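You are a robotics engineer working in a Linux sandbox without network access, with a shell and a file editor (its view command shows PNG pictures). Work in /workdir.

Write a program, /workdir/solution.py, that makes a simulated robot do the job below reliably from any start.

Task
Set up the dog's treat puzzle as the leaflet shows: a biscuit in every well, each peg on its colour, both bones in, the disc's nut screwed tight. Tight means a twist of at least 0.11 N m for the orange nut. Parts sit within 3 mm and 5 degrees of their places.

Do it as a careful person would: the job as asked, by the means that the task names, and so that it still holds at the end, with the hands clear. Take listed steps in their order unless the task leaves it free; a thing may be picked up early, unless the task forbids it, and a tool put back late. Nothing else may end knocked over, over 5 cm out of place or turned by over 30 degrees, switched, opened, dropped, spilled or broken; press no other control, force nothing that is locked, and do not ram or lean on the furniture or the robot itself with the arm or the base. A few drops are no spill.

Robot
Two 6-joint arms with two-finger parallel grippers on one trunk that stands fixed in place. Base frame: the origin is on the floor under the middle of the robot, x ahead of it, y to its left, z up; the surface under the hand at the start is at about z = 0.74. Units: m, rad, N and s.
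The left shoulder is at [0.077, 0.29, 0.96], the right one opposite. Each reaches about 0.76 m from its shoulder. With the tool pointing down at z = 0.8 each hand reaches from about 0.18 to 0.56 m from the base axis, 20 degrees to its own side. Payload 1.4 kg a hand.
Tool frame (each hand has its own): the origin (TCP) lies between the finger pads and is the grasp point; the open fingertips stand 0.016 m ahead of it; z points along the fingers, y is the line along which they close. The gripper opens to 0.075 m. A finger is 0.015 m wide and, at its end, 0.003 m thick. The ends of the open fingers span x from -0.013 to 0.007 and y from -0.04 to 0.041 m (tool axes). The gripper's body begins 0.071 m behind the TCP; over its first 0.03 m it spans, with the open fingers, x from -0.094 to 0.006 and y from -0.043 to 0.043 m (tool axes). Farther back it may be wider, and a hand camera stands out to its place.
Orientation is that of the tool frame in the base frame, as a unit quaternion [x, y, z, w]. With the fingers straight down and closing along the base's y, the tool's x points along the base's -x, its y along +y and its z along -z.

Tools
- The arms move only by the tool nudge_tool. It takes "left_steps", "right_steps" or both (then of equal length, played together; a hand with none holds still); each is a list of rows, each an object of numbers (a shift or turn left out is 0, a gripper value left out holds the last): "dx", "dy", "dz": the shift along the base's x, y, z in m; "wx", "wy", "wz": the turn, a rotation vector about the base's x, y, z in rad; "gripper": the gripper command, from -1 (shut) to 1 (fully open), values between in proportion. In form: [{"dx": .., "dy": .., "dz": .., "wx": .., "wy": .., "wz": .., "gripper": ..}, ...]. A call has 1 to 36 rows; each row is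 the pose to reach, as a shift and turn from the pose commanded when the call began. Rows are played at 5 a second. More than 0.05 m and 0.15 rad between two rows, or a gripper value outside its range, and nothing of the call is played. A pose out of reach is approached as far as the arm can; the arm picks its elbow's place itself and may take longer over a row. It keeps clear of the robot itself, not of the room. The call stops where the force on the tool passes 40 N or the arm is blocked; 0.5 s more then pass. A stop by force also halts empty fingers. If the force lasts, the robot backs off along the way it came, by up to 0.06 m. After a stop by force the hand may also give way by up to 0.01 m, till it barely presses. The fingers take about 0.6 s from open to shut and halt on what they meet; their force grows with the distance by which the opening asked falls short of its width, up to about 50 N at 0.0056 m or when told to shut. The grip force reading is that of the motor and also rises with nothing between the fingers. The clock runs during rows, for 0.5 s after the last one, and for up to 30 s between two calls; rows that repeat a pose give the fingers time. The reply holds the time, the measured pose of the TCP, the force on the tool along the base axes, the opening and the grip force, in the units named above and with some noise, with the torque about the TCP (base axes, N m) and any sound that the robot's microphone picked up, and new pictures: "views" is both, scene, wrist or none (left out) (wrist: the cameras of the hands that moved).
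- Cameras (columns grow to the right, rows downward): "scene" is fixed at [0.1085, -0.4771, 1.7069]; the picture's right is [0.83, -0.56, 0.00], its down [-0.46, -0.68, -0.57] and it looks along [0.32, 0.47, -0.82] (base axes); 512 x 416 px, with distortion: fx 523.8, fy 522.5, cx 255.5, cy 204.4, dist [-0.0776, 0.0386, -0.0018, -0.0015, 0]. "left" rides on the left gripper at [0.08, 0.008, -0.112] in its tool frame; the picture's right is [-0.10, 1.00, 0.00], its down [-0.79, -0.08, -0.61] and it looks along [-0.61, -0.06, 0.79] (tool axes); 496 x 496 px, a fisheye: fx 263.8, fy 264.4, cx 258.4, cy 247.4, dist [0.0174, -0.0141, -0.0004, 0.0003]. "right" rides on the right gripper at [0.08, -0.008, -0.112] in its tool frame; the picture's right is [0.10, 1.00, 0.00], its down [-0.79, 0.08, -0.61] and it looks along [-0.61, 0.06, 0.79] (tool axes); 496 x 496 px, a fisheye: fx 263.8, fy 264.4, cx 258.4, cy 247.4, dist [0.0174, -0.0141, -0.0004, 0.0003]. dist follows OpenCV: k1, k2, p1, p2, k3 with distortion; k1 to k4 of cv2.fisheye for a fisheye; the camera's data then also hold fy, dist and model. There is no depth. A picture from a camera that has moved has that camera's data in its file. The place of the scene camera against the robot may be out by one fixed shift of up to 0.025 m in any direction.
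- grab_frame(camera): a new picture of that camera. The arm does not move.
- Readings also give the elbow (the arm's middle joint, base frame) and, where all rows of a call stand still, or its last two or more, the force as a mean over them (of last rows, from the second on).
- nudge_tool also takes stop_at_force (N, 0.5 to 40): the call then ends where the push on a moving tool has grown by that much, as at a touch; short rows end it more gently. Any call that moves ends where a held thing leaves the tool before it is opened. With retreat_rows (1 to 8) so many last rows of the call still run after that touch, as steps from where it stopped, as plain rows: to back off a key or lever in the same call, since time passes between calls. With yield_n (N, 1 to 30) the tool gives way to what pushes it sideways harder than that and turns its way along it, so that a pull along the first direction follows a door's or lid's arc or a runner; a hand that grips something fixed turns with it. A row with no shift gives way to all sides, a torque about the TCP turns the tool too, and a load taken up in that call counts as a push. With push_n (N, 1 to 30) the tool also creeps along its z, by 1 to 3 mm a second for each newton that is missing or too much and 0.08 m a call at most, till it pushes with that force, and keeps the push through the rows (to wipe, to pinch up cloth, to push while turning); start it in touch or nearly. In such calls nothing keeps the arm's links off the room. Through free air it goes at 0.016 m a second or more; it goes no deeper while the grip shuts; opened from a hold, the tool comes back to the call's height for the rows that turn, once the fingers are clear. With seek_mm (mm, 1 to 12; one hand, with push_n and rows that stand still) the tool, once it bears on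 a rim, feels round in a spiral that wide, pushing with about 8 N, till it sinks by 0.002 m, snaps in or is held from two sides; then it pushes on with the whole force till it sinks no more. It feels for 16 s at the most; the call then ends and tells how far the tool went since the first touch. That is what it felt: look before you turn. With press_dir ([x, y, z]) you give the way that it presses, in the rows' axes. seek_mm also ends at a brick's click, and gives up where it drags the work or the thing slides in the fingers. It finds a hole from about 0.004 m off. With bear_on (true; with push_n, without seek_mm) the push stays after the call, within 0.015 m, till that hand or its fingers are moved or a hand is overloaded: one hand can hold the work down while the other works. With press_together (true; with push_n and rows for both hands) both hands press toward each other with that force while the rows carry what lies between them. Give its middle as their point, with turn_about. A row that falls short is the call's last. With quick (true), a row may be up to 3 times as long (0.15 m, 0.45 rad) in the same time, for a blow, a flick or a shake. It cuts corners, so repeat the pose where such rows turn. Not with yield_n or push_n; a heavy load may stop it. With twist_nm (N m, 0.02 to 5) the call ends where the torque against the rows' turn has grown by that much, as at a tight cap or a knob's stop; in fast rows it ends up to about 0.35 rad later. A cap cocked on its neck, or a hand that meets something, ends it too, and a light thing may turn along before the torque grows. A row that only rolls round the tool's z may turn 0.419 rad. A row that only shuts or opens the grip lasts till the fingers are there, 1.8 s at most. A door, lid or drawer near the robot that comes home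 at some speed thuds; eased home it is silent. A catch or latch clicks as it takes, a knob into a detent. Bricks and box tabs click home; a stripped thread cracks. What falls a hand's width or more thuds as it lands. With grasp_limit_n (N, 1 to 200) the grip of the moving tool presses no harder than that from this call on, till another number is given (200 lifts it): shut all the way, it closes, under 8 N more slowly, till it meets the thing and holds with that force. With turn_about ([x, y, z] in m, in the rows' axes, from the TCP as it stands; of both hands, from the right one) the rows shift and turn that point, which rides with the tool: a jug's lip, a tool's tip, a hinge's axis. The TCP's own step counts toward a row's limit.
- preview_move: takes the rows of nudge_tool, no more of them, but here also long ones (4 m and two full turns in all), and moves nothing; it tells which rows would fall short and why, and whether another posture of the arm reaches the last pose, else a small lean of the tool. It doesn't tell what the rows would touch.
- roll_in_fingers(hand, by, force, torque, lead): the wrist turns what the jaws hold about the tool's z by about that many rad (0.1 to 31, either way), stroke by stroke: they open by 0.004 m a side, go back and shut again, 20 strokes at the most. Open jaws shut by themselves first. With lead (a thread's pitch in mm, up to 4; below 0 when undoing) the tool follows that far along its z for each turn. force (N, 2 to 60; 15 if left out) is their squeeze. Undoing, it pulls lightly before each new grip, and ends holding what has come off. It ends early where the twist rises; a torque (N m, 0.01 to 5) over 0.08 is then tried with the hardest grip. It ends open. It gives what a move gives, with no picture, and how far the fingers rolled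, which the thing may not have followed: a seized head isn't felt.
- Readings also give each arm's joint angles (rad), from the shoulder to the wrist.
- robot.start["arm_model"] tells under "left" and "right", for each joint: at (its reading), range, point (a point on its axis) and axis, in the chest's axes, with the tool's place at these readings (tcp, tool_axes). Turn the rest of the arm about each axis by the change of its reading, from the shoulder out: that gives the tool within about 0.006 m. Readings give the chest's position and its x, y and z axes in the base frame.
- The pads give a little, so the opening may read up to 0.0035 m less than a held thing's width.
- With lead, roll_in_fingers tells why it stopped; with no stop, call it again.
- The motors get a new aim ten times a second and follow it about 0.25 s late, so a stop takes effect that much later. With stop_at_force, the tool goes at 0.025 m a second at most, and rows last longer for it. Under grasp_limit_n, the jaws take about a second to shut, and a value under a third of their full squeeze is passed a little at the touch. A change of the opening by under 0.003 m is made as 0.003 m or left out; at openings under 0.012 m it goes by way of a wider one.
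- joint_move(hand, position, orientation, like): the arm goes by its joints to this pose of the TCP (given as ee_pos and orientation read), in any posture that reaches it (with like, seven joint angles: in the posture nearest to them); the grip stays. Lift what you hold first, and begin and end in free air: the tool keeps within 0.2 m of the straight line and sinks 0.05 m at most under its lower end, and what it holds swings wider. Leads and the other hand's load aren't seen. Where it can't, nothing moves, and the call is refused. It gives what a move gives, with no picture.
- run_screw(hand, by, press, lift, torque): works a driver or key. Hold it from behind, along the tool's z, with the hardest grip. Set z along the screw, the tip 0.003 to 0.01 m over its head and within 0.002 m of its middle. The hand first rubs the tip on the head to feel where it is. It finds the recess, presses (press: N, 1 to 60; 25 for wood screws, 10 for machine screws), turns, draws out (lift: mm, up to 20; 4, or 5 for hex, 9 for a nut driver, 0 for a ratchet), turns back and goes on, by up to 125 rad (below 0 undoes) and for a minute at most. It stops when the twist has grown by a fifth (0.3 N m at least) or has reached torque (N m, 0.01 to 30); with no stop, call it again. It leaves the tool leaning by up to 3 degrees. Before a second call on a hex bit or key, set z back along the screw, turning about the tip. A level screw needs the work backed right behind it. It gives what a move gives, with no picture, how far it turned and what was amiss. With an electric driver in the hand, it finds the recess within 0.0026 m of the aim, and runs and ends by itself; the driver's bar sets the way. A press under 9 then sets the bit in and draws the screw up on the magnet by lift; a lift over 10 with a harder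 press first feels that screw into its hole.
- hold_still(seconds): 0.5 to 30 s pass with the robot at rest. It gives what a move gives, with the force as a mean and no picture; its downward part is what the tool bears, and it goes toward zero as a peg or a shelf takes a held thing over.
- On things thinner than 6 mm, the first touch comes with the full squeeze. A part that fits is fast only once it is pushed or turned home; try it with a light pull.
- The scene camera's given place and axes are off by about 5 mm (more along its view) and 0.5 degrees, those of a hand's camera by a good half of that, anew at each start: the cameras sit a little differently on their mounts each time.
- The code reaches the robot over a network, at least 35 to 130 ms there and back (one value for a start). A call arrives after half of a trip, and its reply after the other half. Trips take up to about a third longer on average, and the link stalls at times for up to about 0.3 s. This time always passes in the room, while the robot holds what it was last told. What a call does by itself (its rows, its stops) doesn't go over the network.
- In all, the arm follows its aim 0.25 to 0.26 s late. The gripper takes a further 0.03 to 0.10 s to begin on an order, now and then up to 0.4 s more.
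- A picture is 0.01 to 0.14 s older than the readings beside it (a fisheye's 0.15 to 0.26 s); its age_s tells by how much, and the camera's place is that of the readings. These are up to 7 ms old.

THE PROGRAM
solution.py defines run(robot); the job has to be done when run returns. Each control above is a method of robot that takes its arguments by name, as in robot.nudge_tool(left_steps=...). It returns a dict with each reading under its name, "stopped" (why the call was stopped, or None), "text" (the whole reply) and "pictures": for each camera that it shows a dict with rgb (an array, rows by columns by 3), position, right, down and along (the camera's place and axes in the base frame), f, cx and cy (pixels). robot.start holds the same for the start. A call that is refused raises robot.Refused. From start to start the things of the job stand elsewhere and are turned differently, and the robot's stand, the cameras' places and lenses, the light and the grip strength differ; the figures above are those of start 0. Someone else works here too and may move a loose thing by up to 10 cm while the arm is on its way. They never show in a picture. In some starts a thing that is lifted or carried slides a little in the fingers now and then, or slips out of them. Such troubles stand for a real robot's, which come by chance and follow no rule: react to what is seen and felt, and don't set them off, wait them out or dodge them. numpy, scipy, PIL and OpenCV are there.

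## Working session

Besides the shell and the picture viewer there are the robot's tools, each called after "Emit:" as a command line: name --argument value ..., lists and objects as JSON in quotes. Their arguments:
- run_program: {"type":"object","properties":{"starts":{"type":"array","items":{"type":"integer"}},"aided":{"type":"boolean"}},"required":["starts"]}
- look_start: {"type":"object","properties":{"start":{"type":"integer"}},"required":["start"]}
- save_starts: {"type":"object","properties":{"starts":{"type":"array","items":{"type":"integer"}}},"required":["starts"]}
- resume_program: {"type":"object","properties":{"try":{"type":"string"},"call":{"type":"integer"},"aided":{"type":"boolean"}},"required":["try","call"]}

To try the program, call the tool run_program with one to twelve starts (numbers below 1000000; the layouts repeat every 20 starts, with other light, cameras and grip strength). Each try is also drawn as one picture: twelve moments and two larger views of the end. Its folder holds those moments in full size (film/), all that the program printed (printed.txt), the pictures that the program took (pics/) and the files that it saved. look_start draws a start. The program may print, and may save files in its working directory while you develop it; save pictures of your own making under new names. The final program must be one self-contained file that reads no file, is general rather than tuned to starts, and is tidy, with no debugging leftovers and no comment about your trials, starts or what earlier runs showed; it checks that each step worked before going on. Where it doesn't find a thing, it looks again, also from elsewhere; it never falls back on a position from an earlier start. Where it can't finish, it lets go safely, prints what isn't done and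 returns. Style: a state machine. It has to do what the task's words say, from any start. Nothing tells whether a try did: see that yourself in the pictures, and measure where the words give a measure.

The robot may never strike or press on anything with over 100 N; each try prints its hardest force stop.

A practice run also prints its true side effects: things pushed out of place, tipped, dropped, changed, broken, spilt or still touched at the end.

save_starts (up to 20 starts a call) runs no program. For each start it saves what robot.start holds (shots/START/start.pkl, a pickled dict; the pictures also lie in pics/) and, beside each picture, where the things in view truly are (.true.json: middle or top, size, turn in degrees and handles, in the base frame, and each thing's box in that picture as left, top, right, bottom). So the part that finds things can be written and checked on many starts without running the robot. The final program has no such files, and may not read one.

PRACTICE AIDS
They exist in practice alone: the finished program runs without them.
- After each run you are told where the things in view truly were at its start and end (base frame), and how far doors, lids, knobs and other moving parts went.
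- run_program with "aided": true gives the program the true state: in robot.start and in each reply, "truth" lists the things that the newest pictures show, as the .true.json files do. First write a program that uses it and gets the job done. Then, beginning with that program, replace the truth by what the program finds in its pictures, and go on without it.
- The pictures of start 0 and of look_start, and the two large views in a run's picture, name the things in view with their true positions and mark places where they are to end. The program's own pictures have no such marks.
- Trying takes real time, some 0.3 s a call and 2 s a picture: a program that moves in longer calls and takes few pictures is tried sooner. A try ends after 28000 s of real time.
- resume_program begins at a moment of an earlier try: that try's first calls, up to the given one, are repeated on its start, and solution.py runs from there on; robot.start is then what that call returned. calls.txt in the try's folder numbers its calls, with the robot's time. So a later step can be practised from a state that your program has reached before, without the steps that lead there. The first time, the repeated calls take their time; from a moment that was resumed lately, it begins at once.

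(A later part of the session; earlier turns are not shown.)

View /workdir/runs/023_start11/film.png

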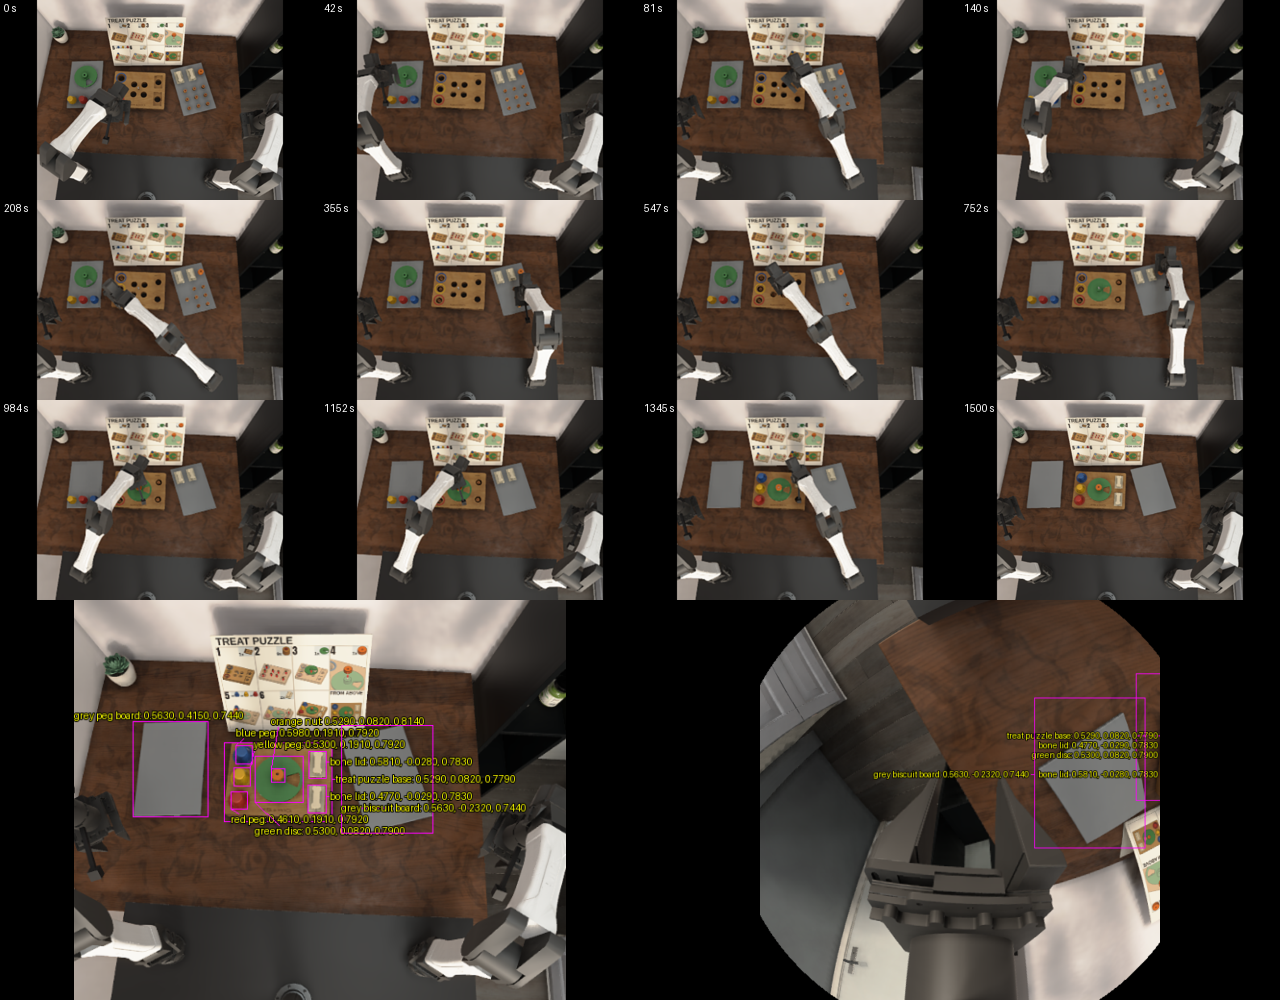

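```bash
cd /workdir && wc -l src/*.py && cat src/d_arms.py
```

```text
  180 src/a_geometry.py
  220 src/b_vision.py
  146 src/c_shapes.py
  303 src/d_arms.py
  308 src/e_scene.py
  409 src/f_moves.py
  310 src/g_job.py
 1876 total


# ---------------------------------------------------------------- arms

JOINTS = [0, 1, 3, 4, 5, 6]
LINK_MASSES = [1.47, 0.98, 0.87, 0.7]
ROW_TIME = 0.2
JOINT_SPEED = 0.55

# What makes a hand's true pose differ from its reading, with the usual value and spread of each part:
# joint zeros, sag under the links' weight, play, the arm's stand, the camera's mount, and the warp that is left.
ZERO, SAG, PLAY, STAND, MOUNT = (slice(k, k + 6) for k in range(0, 30, 6))
WARP, DRIFT = slice(30, 45), slice(39, 45)
USUAL_FAULTS = np.array([0, 5, 0, 8, 0, 0, 0, 0.7, 0, 5, 5, 0, -2.4, -0.6, -0.4, -0.2, -1.1, -0.4,
                         4, 0, 0, 0, -17, 0] + [0] * 21) / 1000
FAULT_SPREADS = np.array([10, 20, 20, 70, 40, 40, 0.01, 0.5, 1, 3, 3, 0.01, 0.5, 0.5, 0.6, 0.5, 0.4, 0.4,
                          5, 5, 5, 3, 6, 2, 3, 3, 3, 6, 6, 6,
                          12, 12, 8, 5, 2, 12, 4, 2, 4, 0.9, 0.7, 0.7, 1.5, 2, 1.5]) / 1000
FAULTS = len(USUAL_FAULTS)


class Arm:
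    """An arm's chain of joints, as its motors read it."""

    def __init__(self, model, chest):
        self.rest = np.array(model["at"])[JOINTS]
        self.limits = np.array(model["range"])[JOINTS]
        self.points = np.array(model["point"])[JOINTS] + chest
        self.axes = unit(np.array(model["axis"])[JOINTS])
        self.tool = pose(np.add(model["tcp"], chest), squared(model["tool_axes"]))

    def chain(self, angles):
        """The tool's pose, and each joint's place and axis."""
        frame, points, axes = np.eye(4), [], []
        for point, axis, turn in zip(self.points, self.axes, rotation(self.axes * (angles - self.rest)[:, None])):
            points.append(carried(frame, point))
            axes.append(frame[:3, :3] @ axis)
            frame = frame @ pose(point - turn @ point, turn)
        return frame @ self.tool, np.array(points), np.array(axes)

    def jacobian(self, angles, point):
        _, points, axes = self.chain(angles)
        return np.vstack([np.cross(axes, point - points).T, axes.T])

    def weight_torques(self, angles):
        tool, points, axes = self.chain(angles)
        middles = [points[1:3].mean(0), points[2:4].mean(0), points[4], points[5] + 0.04 * tool[:3, 2]]
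        return np.array([sum(axes[joint] @ np.cross(middles[link] - points[joint], -9.81 * LINK_MASSES[link] * UP)
                             for link in range(int(np.clip(joint - 1, 0, 3)), 4)) for joint in range(6)])

    def solve(self, target, angles):
        """The joint angles for a pose, and whether they reach it with room to spare."""
        scale = np.array([1, 1, 1, 0.2, 0.2, 0.2])
        low, high = (self.limits + [[0.1, -0.1], [0.1, -0.1], [0.35, -0.1], [0.1, -0.08], [0.1, -0.1], [0.1, -0.1]]).T
        for _ in range(25):
            tool, points, axes = self.chain(angles)
            miss = scale * step_to(tool, target)
            if length(miss) < 2e-5:
                return angles, bool(np.all((angles > low) & (angles < high)))
            slopes = scale[:, None] * np.vstack([np.cross(axes, tool[:3, 3] - points).T, axes.T])
            step = np.linalg.solve(slopes.T @ slopes + 1e-5 * np.eye(6), slopes.T @ miss)
            angles = np.clip(angles + step * min(1, 0.5 / abs(step).max()), *self.limits.T)
        return angles, False


class Calibration:
    """A Kalman filter over both arms' faults and the board's place (x, y, z, yaw)."""

    SIZE = 2 * FAULTS + 4
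    BOARD_PART = slice(2 * FAULTS, SIZE)

    def __init__(self):
        self.values = np.r_[USUAL_FAULTS, USUAL_FAULTS, np.zeros(4)]
        self.covariance = np.diag(np.r_[FAULT_SPREADS, FAULT_SPREADS, np.ones(4)] ** 2)

    @property
    def board(self):
        return level(self.values[self.BOARD_PART][:3], self.values[self.BOARD_PART][3])

    def restart_board(self, frame):
        self.values[self.BOARD_PART] = np.r_[frame[:3, 3], yaw_of(frame)]
        self.covariance[self.BOARD_PART, self.BOARD_PART] += np.diag([0.01, 0.01, 1e-6, 0.25])

    def loosen_board(self):
        """A hand that has pressed on the base may have shifted it."""
        self.covariance[self.BOARD_PART, self.BOARD_PART] += np.diag([0.7 * MM, 0.7 * MM, 0, 0.3 * DEG]) ** 2

    def travel(self, hand, turns):
        """The drift, which no model explains, is renewed as the joints turn."""
        index = np.arange(self.SIZE)[hand.slot][DRIFT]
        kept = np.exp(-0.005 - length(turns) / 1.0)
        self.values[index] *= kept
        self.covariance[index] *= kept
        self.covariance[:, index] *= kept
        self.covariance[index, index] += (1 - kept ** 2) * FAULT_SPREADS[DRIFT] ** 2

    def absorb(self, measure, information, floor):
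        """measure() gives a pose's miss under the present values, and its slopes."""
        noise = np.linalg.inv(information + 1e-3 * np.eye(6)) + np.diag(np.square(floor))
        before = self.values.copy()
        for _ in range(3):
            miss, slopes = measure()
            gain = self.covariance @ slopes.T @ np.linalg.inv(slopes @ self.covariance @ slopes.T + noise)
            self.values = before + gain @ (miss + slopes @ (self.values - before))
        self.covariance -= gain @ slopes @ self.covariance
        self.covariance = (self.covariance + self.covariance.T) / 2

    def board_slopes(self, hand):
        """How the board's pose, as the hand's camera sees it, changes with the filter's values."""
        slopes = np.zeros((6, self.SIZE))
        slopes[:, hand.slot] = -hand.camera_slopes(self.board[:3, 3])
        slopes[:, self.BOARD_PART] = np.eye(6)[:, [0, 1, 2, 5]]
        return slopes

    def board_spread(self, hand):
        slopes = self.board_slopes(hand)
        return np.sqrt(np.diag(slopes @ self.covariance @ slopes.T))

    def see_board(self, hand, fit):
        seen = inverse(fit.picture.camera) @ fit.pose
        self.absorb(lambda: (step_to(self.board, hand.camera @ seen), self.board_slopes(hand)),
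                    fit.information, [2e-4] * 3 + [1e-3] * 3)

    def see_fingers(self, hand, fit):
        """The fit's poses are in the tool's frame."""
        seen = inverse(fit.picture.camera) @ fit.pose
        slopes = np.zeros((6, self.SIZE))
        slopes[:, hand.slot][:, MOUNT] = -rigid(np.eye(3), -hand.mount[:3, 3])
        self.absorb(lambda: (step_to(np.eye(4), hand.mount @ seen), slopes), fit.information, [2e-4] * 3 + [8e-3] * 3)


class Stopped(Exception):
    """A move met something on its way."""


class Hand:
    """Moves one hand in true poses and takes its pictures."""

    def __init__(self, robot, side, calibration):
        self.robot, self.side, self.calibration = robot, side, calibration
        self.slot = slice(0, FAULTS) if side == "left" else slice(FAULTS, 2 * FAULTS)
        start = robot.start
        self.arm = Arm(start["arm_model"][side], start["chest position"])
        self.shoulder = self.arm.points[0]
        self.home = self.shoulder + [0.36, 0, -0.06]
        home_angles = self.arm.solve(pose(self.home, tool_axes(0, 0)), self.arm.rest)[0]
        self.home_slopes = np.vstack([self.arm.jacobian(home_angles, self.home)[:3], np.zeros((3, 6))])
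        self.angles, self.slack = self.arm.rest, np.zeros(6)
        self.gains = np.ones(3)
        self.read(start)
        camera = start["pictures"][side]
        camera = pose(camera["position"], squared([camera["right"], camera["down"], camera["along"]]))
        self.nominal_mount = inverse(self.reading) @ camera
        self.command, self.lag = self.reading, np.zeros(6)

    def read(self, reply):
        side = self.side
        angles = np.array(reply[side + "_joint angles"])[JOINTS]
        tool = self.arm.chain(angles)[0]
        slopes = self.arm.jacobian(angles, tool[:3, 3])[:3]
        angles += slopes.T @ np.linalg.solve(slopes @ slopes.T + 0.01 * np.eye(3), reply[side + "_ee_pos"] - tool[:3, 3])
        self.calibration.travel(self, angles - self.angles)
        self.slack = np.clip(self.slack + (angles - self.angles) / 0.003, -1, 1)
        self.angles = angles
        self.reading = self.arm.chain(angles)[0]
        self.width = reply[side + "_width"]
        self.force = np.array(reply.get(side + "_mean force", reply[side + "_ft_force"]))
        self.twist = reply[side + "_torque"][2]
        self.reply = reply

    # ---- true poses

    @property
    def faults(self):
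        return self.calibration.values[self.slot]

    def true_angles(self, angles):
        faults = self.faults
        return angles + faults[ZERO] + faults[SAG] * self.arm.weight_torques(angles) + faults[PLAY] * self.slack

    def warps(self, angles, point):
        """The shifts and turns of a tool at this point that go with each part of the warp."""
        stretch = np.vstack([np.diag(point - self.home), np.zeros((3, 3))])
        in_plane = rigid(rotation(self.heading_to(point) * UP), np.zeros(3))[:, [0, 2, 4]]
        straightness = 1 / max(angles[2] - 0.25, 0.25) - 1
        return np.hstack([stretch, in_plane, straightness * in_plane, np.eye(6)])

    def true_pose(self, angles):
        """The joints' zeros turn the tool everywhere, but at its home they don't shift it."""
        faults = self.faults
        stand = moved(pose(self.shoulder), faults[STAND] - self.home_slopes @ faults[ZERO]) @ pose(-self.shoulder)
        tool = stand @ self.arm.chain(self.true_angles(angles))[0]
        return moved(tool, self.warps(angles, tool[:3, 3]) @ faults[WARP])

    @property
    def tool(self):
        return self.true_pose(self.angles)

    frame = tool

    @property
    def mount(self):
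        return moved(self.nominal_mount, self.faults[MOUNT])

    @property
    def camera(self):
        return self.tool @ self.mount

    def camera_slopes(self, point):
        """How a point that rides with the camera shifts and turns with each fault."""
        tool, angles = self.tool, self.true_angles(self.angles)
        lever = point - tool[:3, 3]
        joints = self.arm.jacobian(angles, self.arm.chain(angles)[0][:3, 3] + lever)
        return np.hstack([joints - self.home_slopes, joints * self.arm.weight_torques(self.angles), joints * self.slack,
                          rigid(np.eye(3), point - self.shoulder), rigid(tool[:3, :3], point - self.camera[:3, 3]),
                          rigid(np.eye(3), lever) @ self.warps(self.angles, tool[:3, 3])])

    def angles_for(self, target):
        """The readings at which the tool truly has this pose, and whether it is in easy reach."""
        angles, aim = self.angles, moved(target, step_to(self.tool, self.reading))
        for _ in range(3):
            angles, reached = self.arm.solve(aim, angles)
            aim = moved(self.arm.chain(angles)[0], step_to(self.true_pose(angles), target))
        return angles, reached

    def bend_at(self, target):
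        """How far the elbow is from straight at this pose; zero where it is out of reach."""
        angles, reached = self.angles_for(target)
        return angles[2] if reached else 0.0

    def reaches(self, target):
        return self.bend_at(target) > 0.6

    def heading_to(self, point):
        return np.arctan2(*(point - self.shoulder)[1::-1])

    # ---- moves

    def play(self, commands, grip=None, **options):
        """Runs the rows to these commanded poses. Returns why the robot stopped, if it did."""
        for first in range(0, len(commands), 36):
            rows = [dict(zip(("dx", "dy", "dz", "wx", "wy", "wz"), step_to(self.command, command).tolist()))
                    for command in commands[first:first + 36]]
            if grip is not None:
                rows[0]["gripper"] = float(np.clip(2 * grip / OPEN_WIDTH - 1, -1, 1))
            self.read(self.robot.nudge_tool(**{self.side + "_steps": rows}, **options))
            self.command = commands[first:first + 36][-1]
            if self.reply["stopped"] or "out of reach" in self.reply["text"]:
                self.command = self.reading
                return self.reply["stopped"] or "out of reach"
        return None

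    def rows_through(self, targets, speed):
        """Commanded poses for a path that starts and ends gently and that the joints can keep up with."""
        path, times, angles = [self.command], [0.0], self.arm.solve(self.command, self.angles)[0]
        for target in targets:
            start = path[-1]
            step = step_to(start, moved(self.arm.chain(self.angles_for(target)[0])[0], self.lag))
            span = max(length(step[:3]), 0.27 * length(step[3:])) + 1e-6
            count = int(np.ceil(span / (15 * MM)))
            for k in range(1, count + 1):
                path.append(moved(start, step * k / count))
                before, angles = angles, self.arm.solve(path[-1], angles)[0]
                times.append(times[-1] + max(span / count / speed, abs(angles - before).max() / JOINT_SPEED))
        count = int(np.ceil(times[-1] / ROW_TIME + 1.3))
        paces = np.minimum(np.minimum(np.arange(count), np.arange(count)[::-1]) / 2 + 0.5, 1)
        places = np.interp(np.cumsum(paces) / paces.sum() * times[-1], times, np.arange(len(path)))
        index = np.minimum(places.astype(int), len(path) - 2)
        return [moved(path[k], step_to(path[k], path[k + 1]) * (place - k)) for k, place in zip(index, places)]

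    def go(self, *targets, speed=0.16, grip=None, **options):
        """Moves through true poses in free air."""
        rows = self.rows_through(targets, speed)
        reason = self.play(rows + rows[-1:], grip, **options)
        if reason:
            raise Stopped(reason)

    def correct(self, miss):
        """From now on the commands lead their targets by so much more."""
        self.lag = np.clip(self.lag + miss, *np.outer([-1, 1], [8 * MM] * 3 + [2 * DEG] * 3))

    def settle(self, target, across=1 * MM, upright=1.5 * MM, tries=6):
        """Corrects what friction and tremor leave of a move. Returns how far off the tool was."""
        first = step_to(self.tool, target)
        for attempt in range(tries):
            miss = step_to(self.tool, target)
            if length(miss[:2]) < across and abs(miss[2]) < upright and length(miss[3:]) < 1.5 * DEG:
                break
            if attempt:
                self.correct(0.6 * miss)
            self.go(target, speed=0.03)
        trace("settle", None, step_to(self.tool, target), attempt)
        return length(first[:3])

    def grip(self, width, force=None):
        options = {} if force is None else {"grasp_limit_n": force}
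        self.play([self.command] * 2, width, **options)

    def picture(self):
        self.read(self.robot.hold_still(seconds=0.5))
        reply = self.robot.grab_frame(camera=self.side)
        fingers = [(self.mount, solid) for solid in (*finger_solids(self.width), HAND_BODY)]
        return Picture(reply["pictures"][self.side], self.camera, self.gains, fingers)
```

```bash
cd /workdir && cat src/f_moves.py
```

```text
# ---------------------------------------------------------------- what a hand can do

TIP_REACH = 14.7 * MM
HOVER = 14 * MM
CARRY_SPEED = 0.12
SWING = 50 * DEG
RUNNING_GRIP = 10
WINDING_GRIP = 28

# How each kind of part is held: its width there, the opening to come with, the fingertips' height on it, the force.
Hold = collections.namedtuple("Hold", "width opening height force")
HOLDS = {BISCUIT: Hold(20 * MM, 40 * MM, 8 * MM, 5), LYING_BISCUIT: Hold(20 * MM, 40 * MM, 4 * MM, 5),
         NUT: Hold(34 * MM, 56 * MM, 10 * MM, 15), DISC: Hold(32 * MM, 56 * MM, 10 * MM, 30),
         BONE: Hold(14.5 * MM, 42 * MM, 11 * MM, 20),
         **{peg: Hold(33.5 * MM, 56 * MM, 27 * MM, 20) for peg in PEGS.values()}}

# The hand's way of taking a thing, and the turn about the upright that it gives it.
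Plan = collections.namedtuple("Plan", "cost heading tilt turn")

# Views of the base for a hand's calibration: the tool's offset (y toward the hand's side), its turn and tilt.
CALIBRATION_VIEWS = [((-0.04, 0.04, 0.10), 0, 10), ((-0.04, 0.14, 0.10), -45, 0), ((-0.03, -0.04, 0.10), 45, 10),
                     ((-0.06, -0.03, 0.17), 10, 0), ((-0.13, 0.08, 0.08), 0, 20), ((0.0, 0.10, 0.09), -20, 0),
                     ((-0.02, 0.0, 0.08), 0, 20)]

# Views of a place: the tool's height over the base's top, its turn and tilt.
CLOSE_VIEWS = [(0.085, 0, 0), (0.13, 0, 0), (0.11, 25, 0), (0.11, -25, 0)]
SLANTING_VIEWS = [(0.08, 0, 28), (0.08, 30, 28), (0.08, -30, 28), (0.10, 0, 10)]
SEARCHING_VIEWS = [(0.12, 0, 10), (0.10, 50, 15), (0.10, -50, 15)]

# A narrowing spiral, wide enough to overcome the joints' friction.
STIRRING = [np.array([radius * np.cos(angle), radius * np.sin(angle), 0, 0, 0, 1.5 * DEG * np.sin(1.5 * angle)])
            for radius, angle in zip(np.linspace(8 * MM, 3 * MM, 20), np.arange(20) * 45 * DEG)]


class Setback(Exception):
    """A step did not work out."""


def grip_pose(shape, frame, heading, tilt):
    """The tool's pose for holding a thing that has this pose. It leans as the thing does."""
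    axes = tool_axes(heading - yaw_of(frame), tilt)
    tip = (HOLDS[shape].height + 7 * MM * np.sin(tilt)) * UP
    return frame @ pose(tip - TIP_REACH * axes[:, 2], axes)


class Worker:
    """One hand's skills."""

    def __init__(self, robot, side, scene):
        self.hand, self.scene = Hand(robot, side, scene.calibration), scene
        self.outward = 1 if side == "left" else -1

    @property
    def held(self):
        return next((thing for thing in self.scene.things if thing.carrier is self.hand), None)

    # ---- getting about

    def drawn_in(self, target):
        """The pose, brought toward the shoulder till it is in easy reach."""
        inward = unit((self.hand.shoulder - target[:3, 3]) * [1, 1, 0])
        for distance in np.arange(0, 0.2, 0.01):
            nearer = pose(target[:3, 3] + distance * inward, target[:3, :3])
            if self.hand.reaches(nearer):
                return nearer
        raise Setback("a pose is out of reach")

    def stance(self, point, turn=0.0, tilt=0.0):
        """A pose at the point, as little tilted as the reach allows."""
        point = np.array(point)
        for tilt in np.arange(tilt, 37 * DEG, 2 * DEG):
            target = pose(point, tool_axes(self.hand.heading_to(point) + turn, tilt))
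            if self.hand.reaches(target):
                return target
        return self.drawn_in(target)

    def room(self, tool):
        """How far the hand and its load would be from everything else."""
        room = self.scene.room(hand_shape(round(self.hand.width, 2)), tool)
        return min(room, self.scene.room(self.held.shape, tool @ self.held.local)) if self.held else room

    def travel(self, target, grip=None):
        """Goes to a pose, no higher over what lies between than is needed."""
        start = self.hand.tool
        step = step_to(start, target)
        height = min(start[2, 3], target[2, 3])
        for share in np.linspace(0, 1, int(length(step[:2]) / 0.02) + 3)[1:-1]:
            between = moved(start, share * step)
            while self.room(raised(between, height - between[2, 3])) < 11 * MM and height < 0.95:
                height += 5 * MM
        ways = [self.drawn_in(raised(end, height - end[2, 3])) for end in (start, target) if end[2, 3] < height - 2 * MM]
        self.hand.go(*ways, target, speed=CARRY_SPEED if self.held else 0.16, grip=grip)

    def park(self):
        self.travel(self.stance((0.30, self.outward * 0.44, 0.96)))

    # ---- looking

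    def look(self, fallen=None):
        picture = self.scene.look(self.hand)
        self.scene.take_stock(picture, fallen)
        return picture

    def views_of(self, point, views=CLOSE_VIEWS):
        """Pictures of a place, each from somewhere else, for as long as they are asked for."""
        top = np.r_[point[:2], self.scene.frame[2, 3]]
        for rise, turn, tilt in views:
            self.travel(self.stance(top + rise * UP, turn * DEG, tilt * DEG))
            yield self.scene.look(self.hand)

    def calibrate(self):
        hand, scene = self.hand, self.scene
        for x, y in ((0.42, 0.085), (0.36, 0.0), (0.36, 0.2)):
            hand.go(self.stance((x, y, 0.95)), grip=OPEN_WIDTH)
            if scene.find_board(hand, hand.picture()):
                break
        else:
            raise Setback("the base was not found")
        for (dx, dy, dz), turn, tilt in CALIBRATION_VIEWS:
            point = scene.frame[:3, 3] + [dx, self.outward * dy - 0.02, dz]
            hand.go(self.stance(point, self.outward * turn * DEG, tilt * DEG))
            picture = scene.look(hand)
            if turn == 0:
                self.see_fingers(picture)

    def see_fingers(self, picture):
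        picture = copy.copy(picture)
        picture.camera, picture.fingers = self.hand.mount, ()
        fit = Fit(picture, FINGERTIPS, np.eye(4), spread_of(3, 3, 0.5, 0.5), (8, 5, 3, 2))
        if fit.share > 0.6:
            self.scene.calibration.see_fingers(self.hand, fit)

    def survey(self, bearing, radius, turn=0, fallen=None):
        """Looks at the table in this direction from the shoulder."""
        bearing = self.outward * bearing * DEG
        x, y = self.hand.shoulder[:2] + radius * np.array([np.cos(bearing), np.sin(bearing)])
        self.travel(self.stance((x, y, 0.90), turn * DEG, 22 * DEG), grip=OPEN_WIDTH)
        return self.look(fallen)

    # ---- planning

    def grip_cost(self, thing, frame, heading, tilt, rise):
        """How awkward it is to hold the thing at this pose and to rise from there."""
        tool = grip_pose(thing.shape, frame, heading, tilt)
        bend = min(self.hand.bend_at(tool), self.hand.bend_at(raised(tool, rise)) + 0.05)
        if bend < 0.65:
            return np.inf
        return 60 * max(0.85 - bend, 0) + 0.05 * abs(wrapped(heading - self.hand.heading_to(frame[:3, 3]))) / DEG

    def taking_cost(self, thing, heading, tilt):
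        cost = self.grip_cost(thing, thing.pose, heading, tilt, self.rise(thing))
        if cost == np.inf:
            return cost
        tool = grip_pose(thing.shape, thing.pose, heading, tilt)
        room = self.scene.room(hand_shape(HOLDS[thing.shape].opening), tool, but=thing)
        return cost + 3 * max(8 - room / MM, 0) if room > 1 * MM else np.inf

    def headings(self, shape, frame):
        """A bone is held across its shaft, a lying biscuit by its ends or sides, the other parts any way round."""
        bearing = self.hand.heading_to(frame[:3, 3])
        turns = {BONE: [0], LYING_BISCUIT: [0, 90]}.get(shape)
        if turns:
            return [bearing + wrapped(yaw_of(frame) + turn * DEG - bearing, np.pi) for turn in turns]
        return bearing + np.array([0, 20, -20, 40, -40, 60, -60, 80, -80]) * DEG

    def plan(self, thing, goal, rise, swing=0.0):
        """The easiest way for this hand to bring a thing to the goal, or None."""
        heading = self.headings(BONE, goal)[0] if thing.shape is BONE else self.hand.heading_to(goal[:3, 3])
        plans = []
        for tilt in np.arange(10, 37, 2) * DEG:
            if plans and min(plans).cost < tilt / DEG:
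                break
            giving = max(self.grip_cost(thing, goal, heading + turn, tilt, rise) for turn in {swing, -swing})
            if giving < np.inf:
                taking, way = min((self.taking_cost(thing, way, tilt), way) for way in self.headings(thing.shape, thing.pose))
                if taking < np.inf:
                    plans.append(Plan(tilt / DEG + taking + giving, way, tilt, heading + swing - way))
        return min(plans, default=None)

    # ---- taking and giving

    def close_in(self, thing, grip, force):
        """Lowers the open fingers round a thing and shuts them. grip() gives the tool's pose for it."""
        hand, scene, hold = self.hand, self.scene, HOLDS[thing.shape]
        hand.settle(raised(grip(), self.rise(thing)), 2 * MM, 6 * MM)
        hand.go(grip(), speed=0.06)
        for _ in range(3):
            if not scene.refit(scene.look(hand), thing):
                raise Setback(f"the {thing.shape.name} is not between the fingers")
            trace("take", thing, step_to(hand.tool, grip()), round(thing.fit.share, 2))
            if hand.settle(grip(), 1.5 * MM, 2 * MM) < 6 * MM:
                break
        self.shut_on(thing, force)

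    def shut_on(self, thing, force):
        self.hand.grip(0, force)
        trace("width", thing, [self.hand.width])
        if not self.grips(thing):
            raise Setback(f"the fingers did not close on the {thing.shape.name}")

    def grips(self, thing):
        return -4.5 * MM < self.hand.width - HOLDS[thing.shape].width < 2 * MM

    @staticmethod
    def rise(thing):
        """How far the fingers have to rise from their hold to be well over a thing."""
        return thing.shape.height - HOLDS[thing.shape].height + HOVER

    def take(self, thing, goal, plan):
        """Picks a thing up, and turns the goal's mark to the way that it will arrive."""
        hand, shape, planned = self.hand, thing.shape, thing.pose
        period = {BONE: np.pi, LYING_BISCUIT: np.pi}.get(shape)

        def grip():
            turn = wrapped(yaw_of(thing.pose) - yaw_of(planned), period) if period else 0
            return grip_pose(shape, thing.pose, plan.heading + turn, plan.tilt)

        self.travel(raised(grip(), self.rise(thing)), grip=HOLDS[shape].opening)
        self.look()
        near = [other for other in self.scene.loose(shape)
                if other.shape is shape and length(step_to(planned, other.pose)[:2]) < 18 * MM]
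        if not near:
            raise Setback(f"the {shape.name} is not where it was")
        thing = near[0]
        self.close_in(thing, grip, HOLDS[shape].force)
        thing.put(thing.pose, hand)
        thing.put(moved(thing.pose, np.r_[-carried(thing.local, shape.middle)[1] * hand.tool[:3, 1], 0, 0, 0]), hand)
        yaw = yaw_of(thing.pose) + plan.turn
        if shape is BONE:
            yaw -= wrapped(yaw - yaw_of(goal.pose), period)
        goal.put(level(goal.pose[:3, 3], yaw), goal.carrier)
        hand.go(raised(hand.tool, self.rise(thing)), speed=0.06)
        self.check_load()

    def check_load(self):
        """Measures how the load sits in the fingers, and the hand against the base."""
        thing, picture = self.held, self.scene.look(self.hand)
        if not self.grips(thing):
            raise Setback(f"the {thing.shape.name} has slipped")
        self.scene.refit_load(picture, thing)
        trace("load", thing, thing.local[:3, 3], lean_of(thing.pose) / DEG)

    def holding_at(self, goal, height):
        """The tool's pose that has the load this high over its goal."""
        tool = raised(goal.pose, height) @ inverse(self.held.local)
        if not self.hand.bend_at(tool):
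            raise Setback(f"the {self.held.shape.name} sits awry in the fingers")
        return tool

    def height_over(self, goal):
        return step_to(goal.pose, self.held.pose)[2]

    def bring(self, goal, rim, within):
        """Brings the load to just over a rim. A miss is corrected on a new descent, where the friction is the same."""
        hand = self.hand
        for _ in range(3):
            self.travel(self.holding_at(goal, rim + HOVER))
            self.check_load()
            if length(step_to(goal.pose, self.held.pose)[:2]) < 20 * MM:
                break
        hand.go(self.holding_at(goal, rim + HOVER), speed=0.05)
        for attempt in range(4):
            hand.go(self.holding_at(goal, rim + 4 * MM), speed=0.03)
            self.check_load()
            miss = step_to(hand.tool, self.holding_at(goal, rim + 4 * MM))
            trace("bring", self.held, miss, (1000 * hand.lag[:3]).round(1))
            if attempt == 3 or (length(miss[:2]) < within and length(miss[3:]) < 1.5 * DEG):
                hand.correct(0.7 * miss * [0, 0, 1, 0, 0, 0])
                return
            hand.correct(miss * (0.5 if attempt else 0.9))
            hand.go(self.holding_at(goal, rim + HOVER), speed=0.05)

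    def sink(self, goal):
        """Lowers the load into its seat with a light push, working it loose where it catches. Returns whether it is in."""
        hand, thing = self.hand, self.held
        for attempt in range(4):
            if attempt:
                self.work_loose(goal, stir=attempt > 1)
            height = np.inf
            while height == np.inf or 1.5 * MM < self.height_over(goal) < height - 6 * MM:
                height = self.height_over(goal)
                hand.go(self.holding_at(goal, max(height - 16 * MM, -5 * MM)), speed=0.025)
            self.scene.calibration.loosen_board()
            self.check_load()
            trace("sink", thing, step_to(thing.pose, goal.pose), hand.force.tolist())
            if self.height_over(goal) < 1.5 * MM and lean_of(thing.pose) < 3 * DEG:
                return True
        return False

    def work_loose(self, goal, stir):
        """A push on a rim bends the arm aside. This draws the load back to the middle, and may stir it there."""
        aim, lead = self.holding_at(goal, self.height_over(goal) - 6 * MM), np.zeros(6)
        for _ in range(4):
            miss = step_to(self.held.pose, goal.pose)[:2]
            trace("slide", self.held, step_to(self.held.pose, goal.pose), (1000 * lead[:2]).round(1), self.hand.force.tolist())
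            if length(miss) < 1 * MM:
                break
            lead[:2] = np.clip(lead[:2] + miss, -12 * MM, 12 * MM)
            self.hand.go(moved(aim, lead), speed=0.03)
        if stir:
            self.hand.go(*[moved(aim, lead + step) for step in STIRRING], moved(aim, lead), speed=0.035)

    def release(self, goal, opening=None):
        """Takes the push off, lets go and rises."""
        hand, thing = self.hand, self.held
        if opening is None:
            hand.go(raised(hand.tool, 1 * MM), speed=0.03)
        hand.grip(opening or HOLDS[thing.shape].opening)
        thing.put(goal.pose, goal.carrier)
        hand.go(self.drawn_in(raised(hand.tool, self.rise(thing) + HOVER)), speed=0.06)

    def lift_off(self):
        """Raises the load till it is clear of the stud or the ground."""
        foot = self.held.pose[:3, 3]
        over_stud = length((foot - self.scene.frame[:3, 3])[:2]) < self.held.shape.radius
        height = max(self.scene.ground(foot) + STUD_HEIGHT * MM * over_stud + HOVER - foot[2], 0)
        self.hand.go(self.drawn_in(raised(self.hand.tool, height)), speed=0.04)

    def facing(self, spot):
        """The spot's mark, turned so that the hand comes to it straight from the shoulder."""
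        turn = self.hand.heading_to(spot.middle) - heading_of(self.hand.tool)
        spot.put(level(spot.pose[:3, 3], yaw_of(self.held.pose) + turn), None)
        return spot

    def set_down(self, spot):
        self.travel(self.holding_at(spot, HOVER))
        self.check_load()
        self.hand.go(self.holding_at(spot, -7 * MM), speed=0.025)
        self.release(spot)
        self.look()

    def drop_in(self, goal, rim):
        """Lets a biscuit go with the fingertips just inside the well, whose rim is this high over its floor."""
        hand, thing = self.hand, self.held
        self.bring(goal, rim + 2 * MM, 2 * MM)
        tips = carried(hand.tool, [0, 0, TIP_REACH])[2] - thing.pose[2, 3]
        hand.go(self.holding_at(goal, rim - tips), speed=0.03)
        hand.settle(self.holding_at(goal, rim - tips), 2.5 * MM, 3 * MM, tries=3)
        trace("lower", thing, step_to(thing.pose, raised(goal.pose, rim - tips)), round(tips, 4))
        self.release(goal, HOLDS[thing.shape].width + 5 * MM)
        self.scene.things.remove(thing)

    # ---- turning on the stud

    def astride(self, thing, turn, tilt):
        """The pose for holding a thing on the stud, turned so far from the arm's own heading."""
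        foot = carried(self.scene.frame, thing.local[2, 3] * UP)
        return grip_pose(thing.shape, pose(foot), self.hand.heading_to(foot) + turn, tilt)

    def swinging_tilt(self, thing, swing):
        for tilt in np.arange(10, 37, 2) * DEG:
            if min(self.hand.bend_at(raised(self.astride(thing, turn, tilt), rise))
                   for turn in (swing, -swing) for rise in (0, self.rise(thing))) > 0.7:
                return tilt
        raise Setback("the stud is out of reach")

    def swing(self, start, angle, speed=0.16, **options):
        """Turns the tool from this pose about the stud. Returns why the robot stopped, if it did."""
        stud = self.scene.frame
        turns = np.linspace(0, angle, int(abs(angle) / (15 * DEG)) + 2)[1:]
        rows = self.hand.rows_through([stud @ level((0, 0, 0), turn) @ inverse(stud) @ start for turn in turns], speed)
        return self.hand.play(rows + rows[-1:] * 2, **options)

    def grip_on_stud(self, thing, swing, force):
        """Comes from anywhere and takes hold at one end of a swing."""
        tilt = self.swinging_tilt(thing, abs(swing))
        self.travel(raised(self.astride(thing, swing, tilt), self.rise(thing)), grip=HOLDS[thing.shape].opening)
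        self.scene.look(self.hand)
        self.close_in(thing, lambda: self.astride(thing, swing, tilt), force)
        return tilt

    def swung(self, thing):
        """How far the hand is turned from the arm's own heading."""
        return wrapped(heading_of(self.hand.tool) - self.hand.heading_to(thing.middle))

    def regrip(self, nut, tilt, look):
        """Opens, swings back and takes the nut for the next stroke."""
        hand = self.hand
        hand.grip(HOLDS[NUT].width + 12 * MM)
        turn = self.swung(nut)
        self.swing(self.astride(nut, turn, tilt), SWING - turn)
        if look:
            seen = self.scene.refit(self.scene.look(hand), nut)
            trace("seen", nut, nut.local[:3, 3], seen)
        hand.settle(self.astride(nut, SWING, tilt), 2.5 * MM, 3 * MM, tries=3)
        self.shut_on(nut, RUNNING_GRIP)

    def wind(self, nut, tilt, twist):
        """Turns the nut on in small steps. Returns whether the twist rose to this value and stayed there."""
        hand = self.hand
        hand.grip(0, WINDING_GRIP)
        for turn in np.arange(SWING, 0, -1.5 * DEG):
            self.swing(self.astride(nut, turn, tilt), -1.5 * DEG)
            trace("wind", nut, [], turn / DEG, self.swung(nut) / DEG, hand.twist, hand.width)
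            if hand.twist > twist:
                hand.read(hand.robot.hold_still(seconds=0.5))
                trace("held", nut, [], hand.twist, twist)
                if hand.twist > twist:
                    return True
        return False

    def let_go(self, height=0.04):
        """Takes the strain off, opens and rises."""
        hand = self.hand
        hand.play([hand.reading] * 2)
        hand.grip(min(max(hand.width + 20 * MM, 40 * MM), OPEN_WIDTH))
        hand.go(self.drawn_in(raised(hand.tool, height)), speed=0.06)
```

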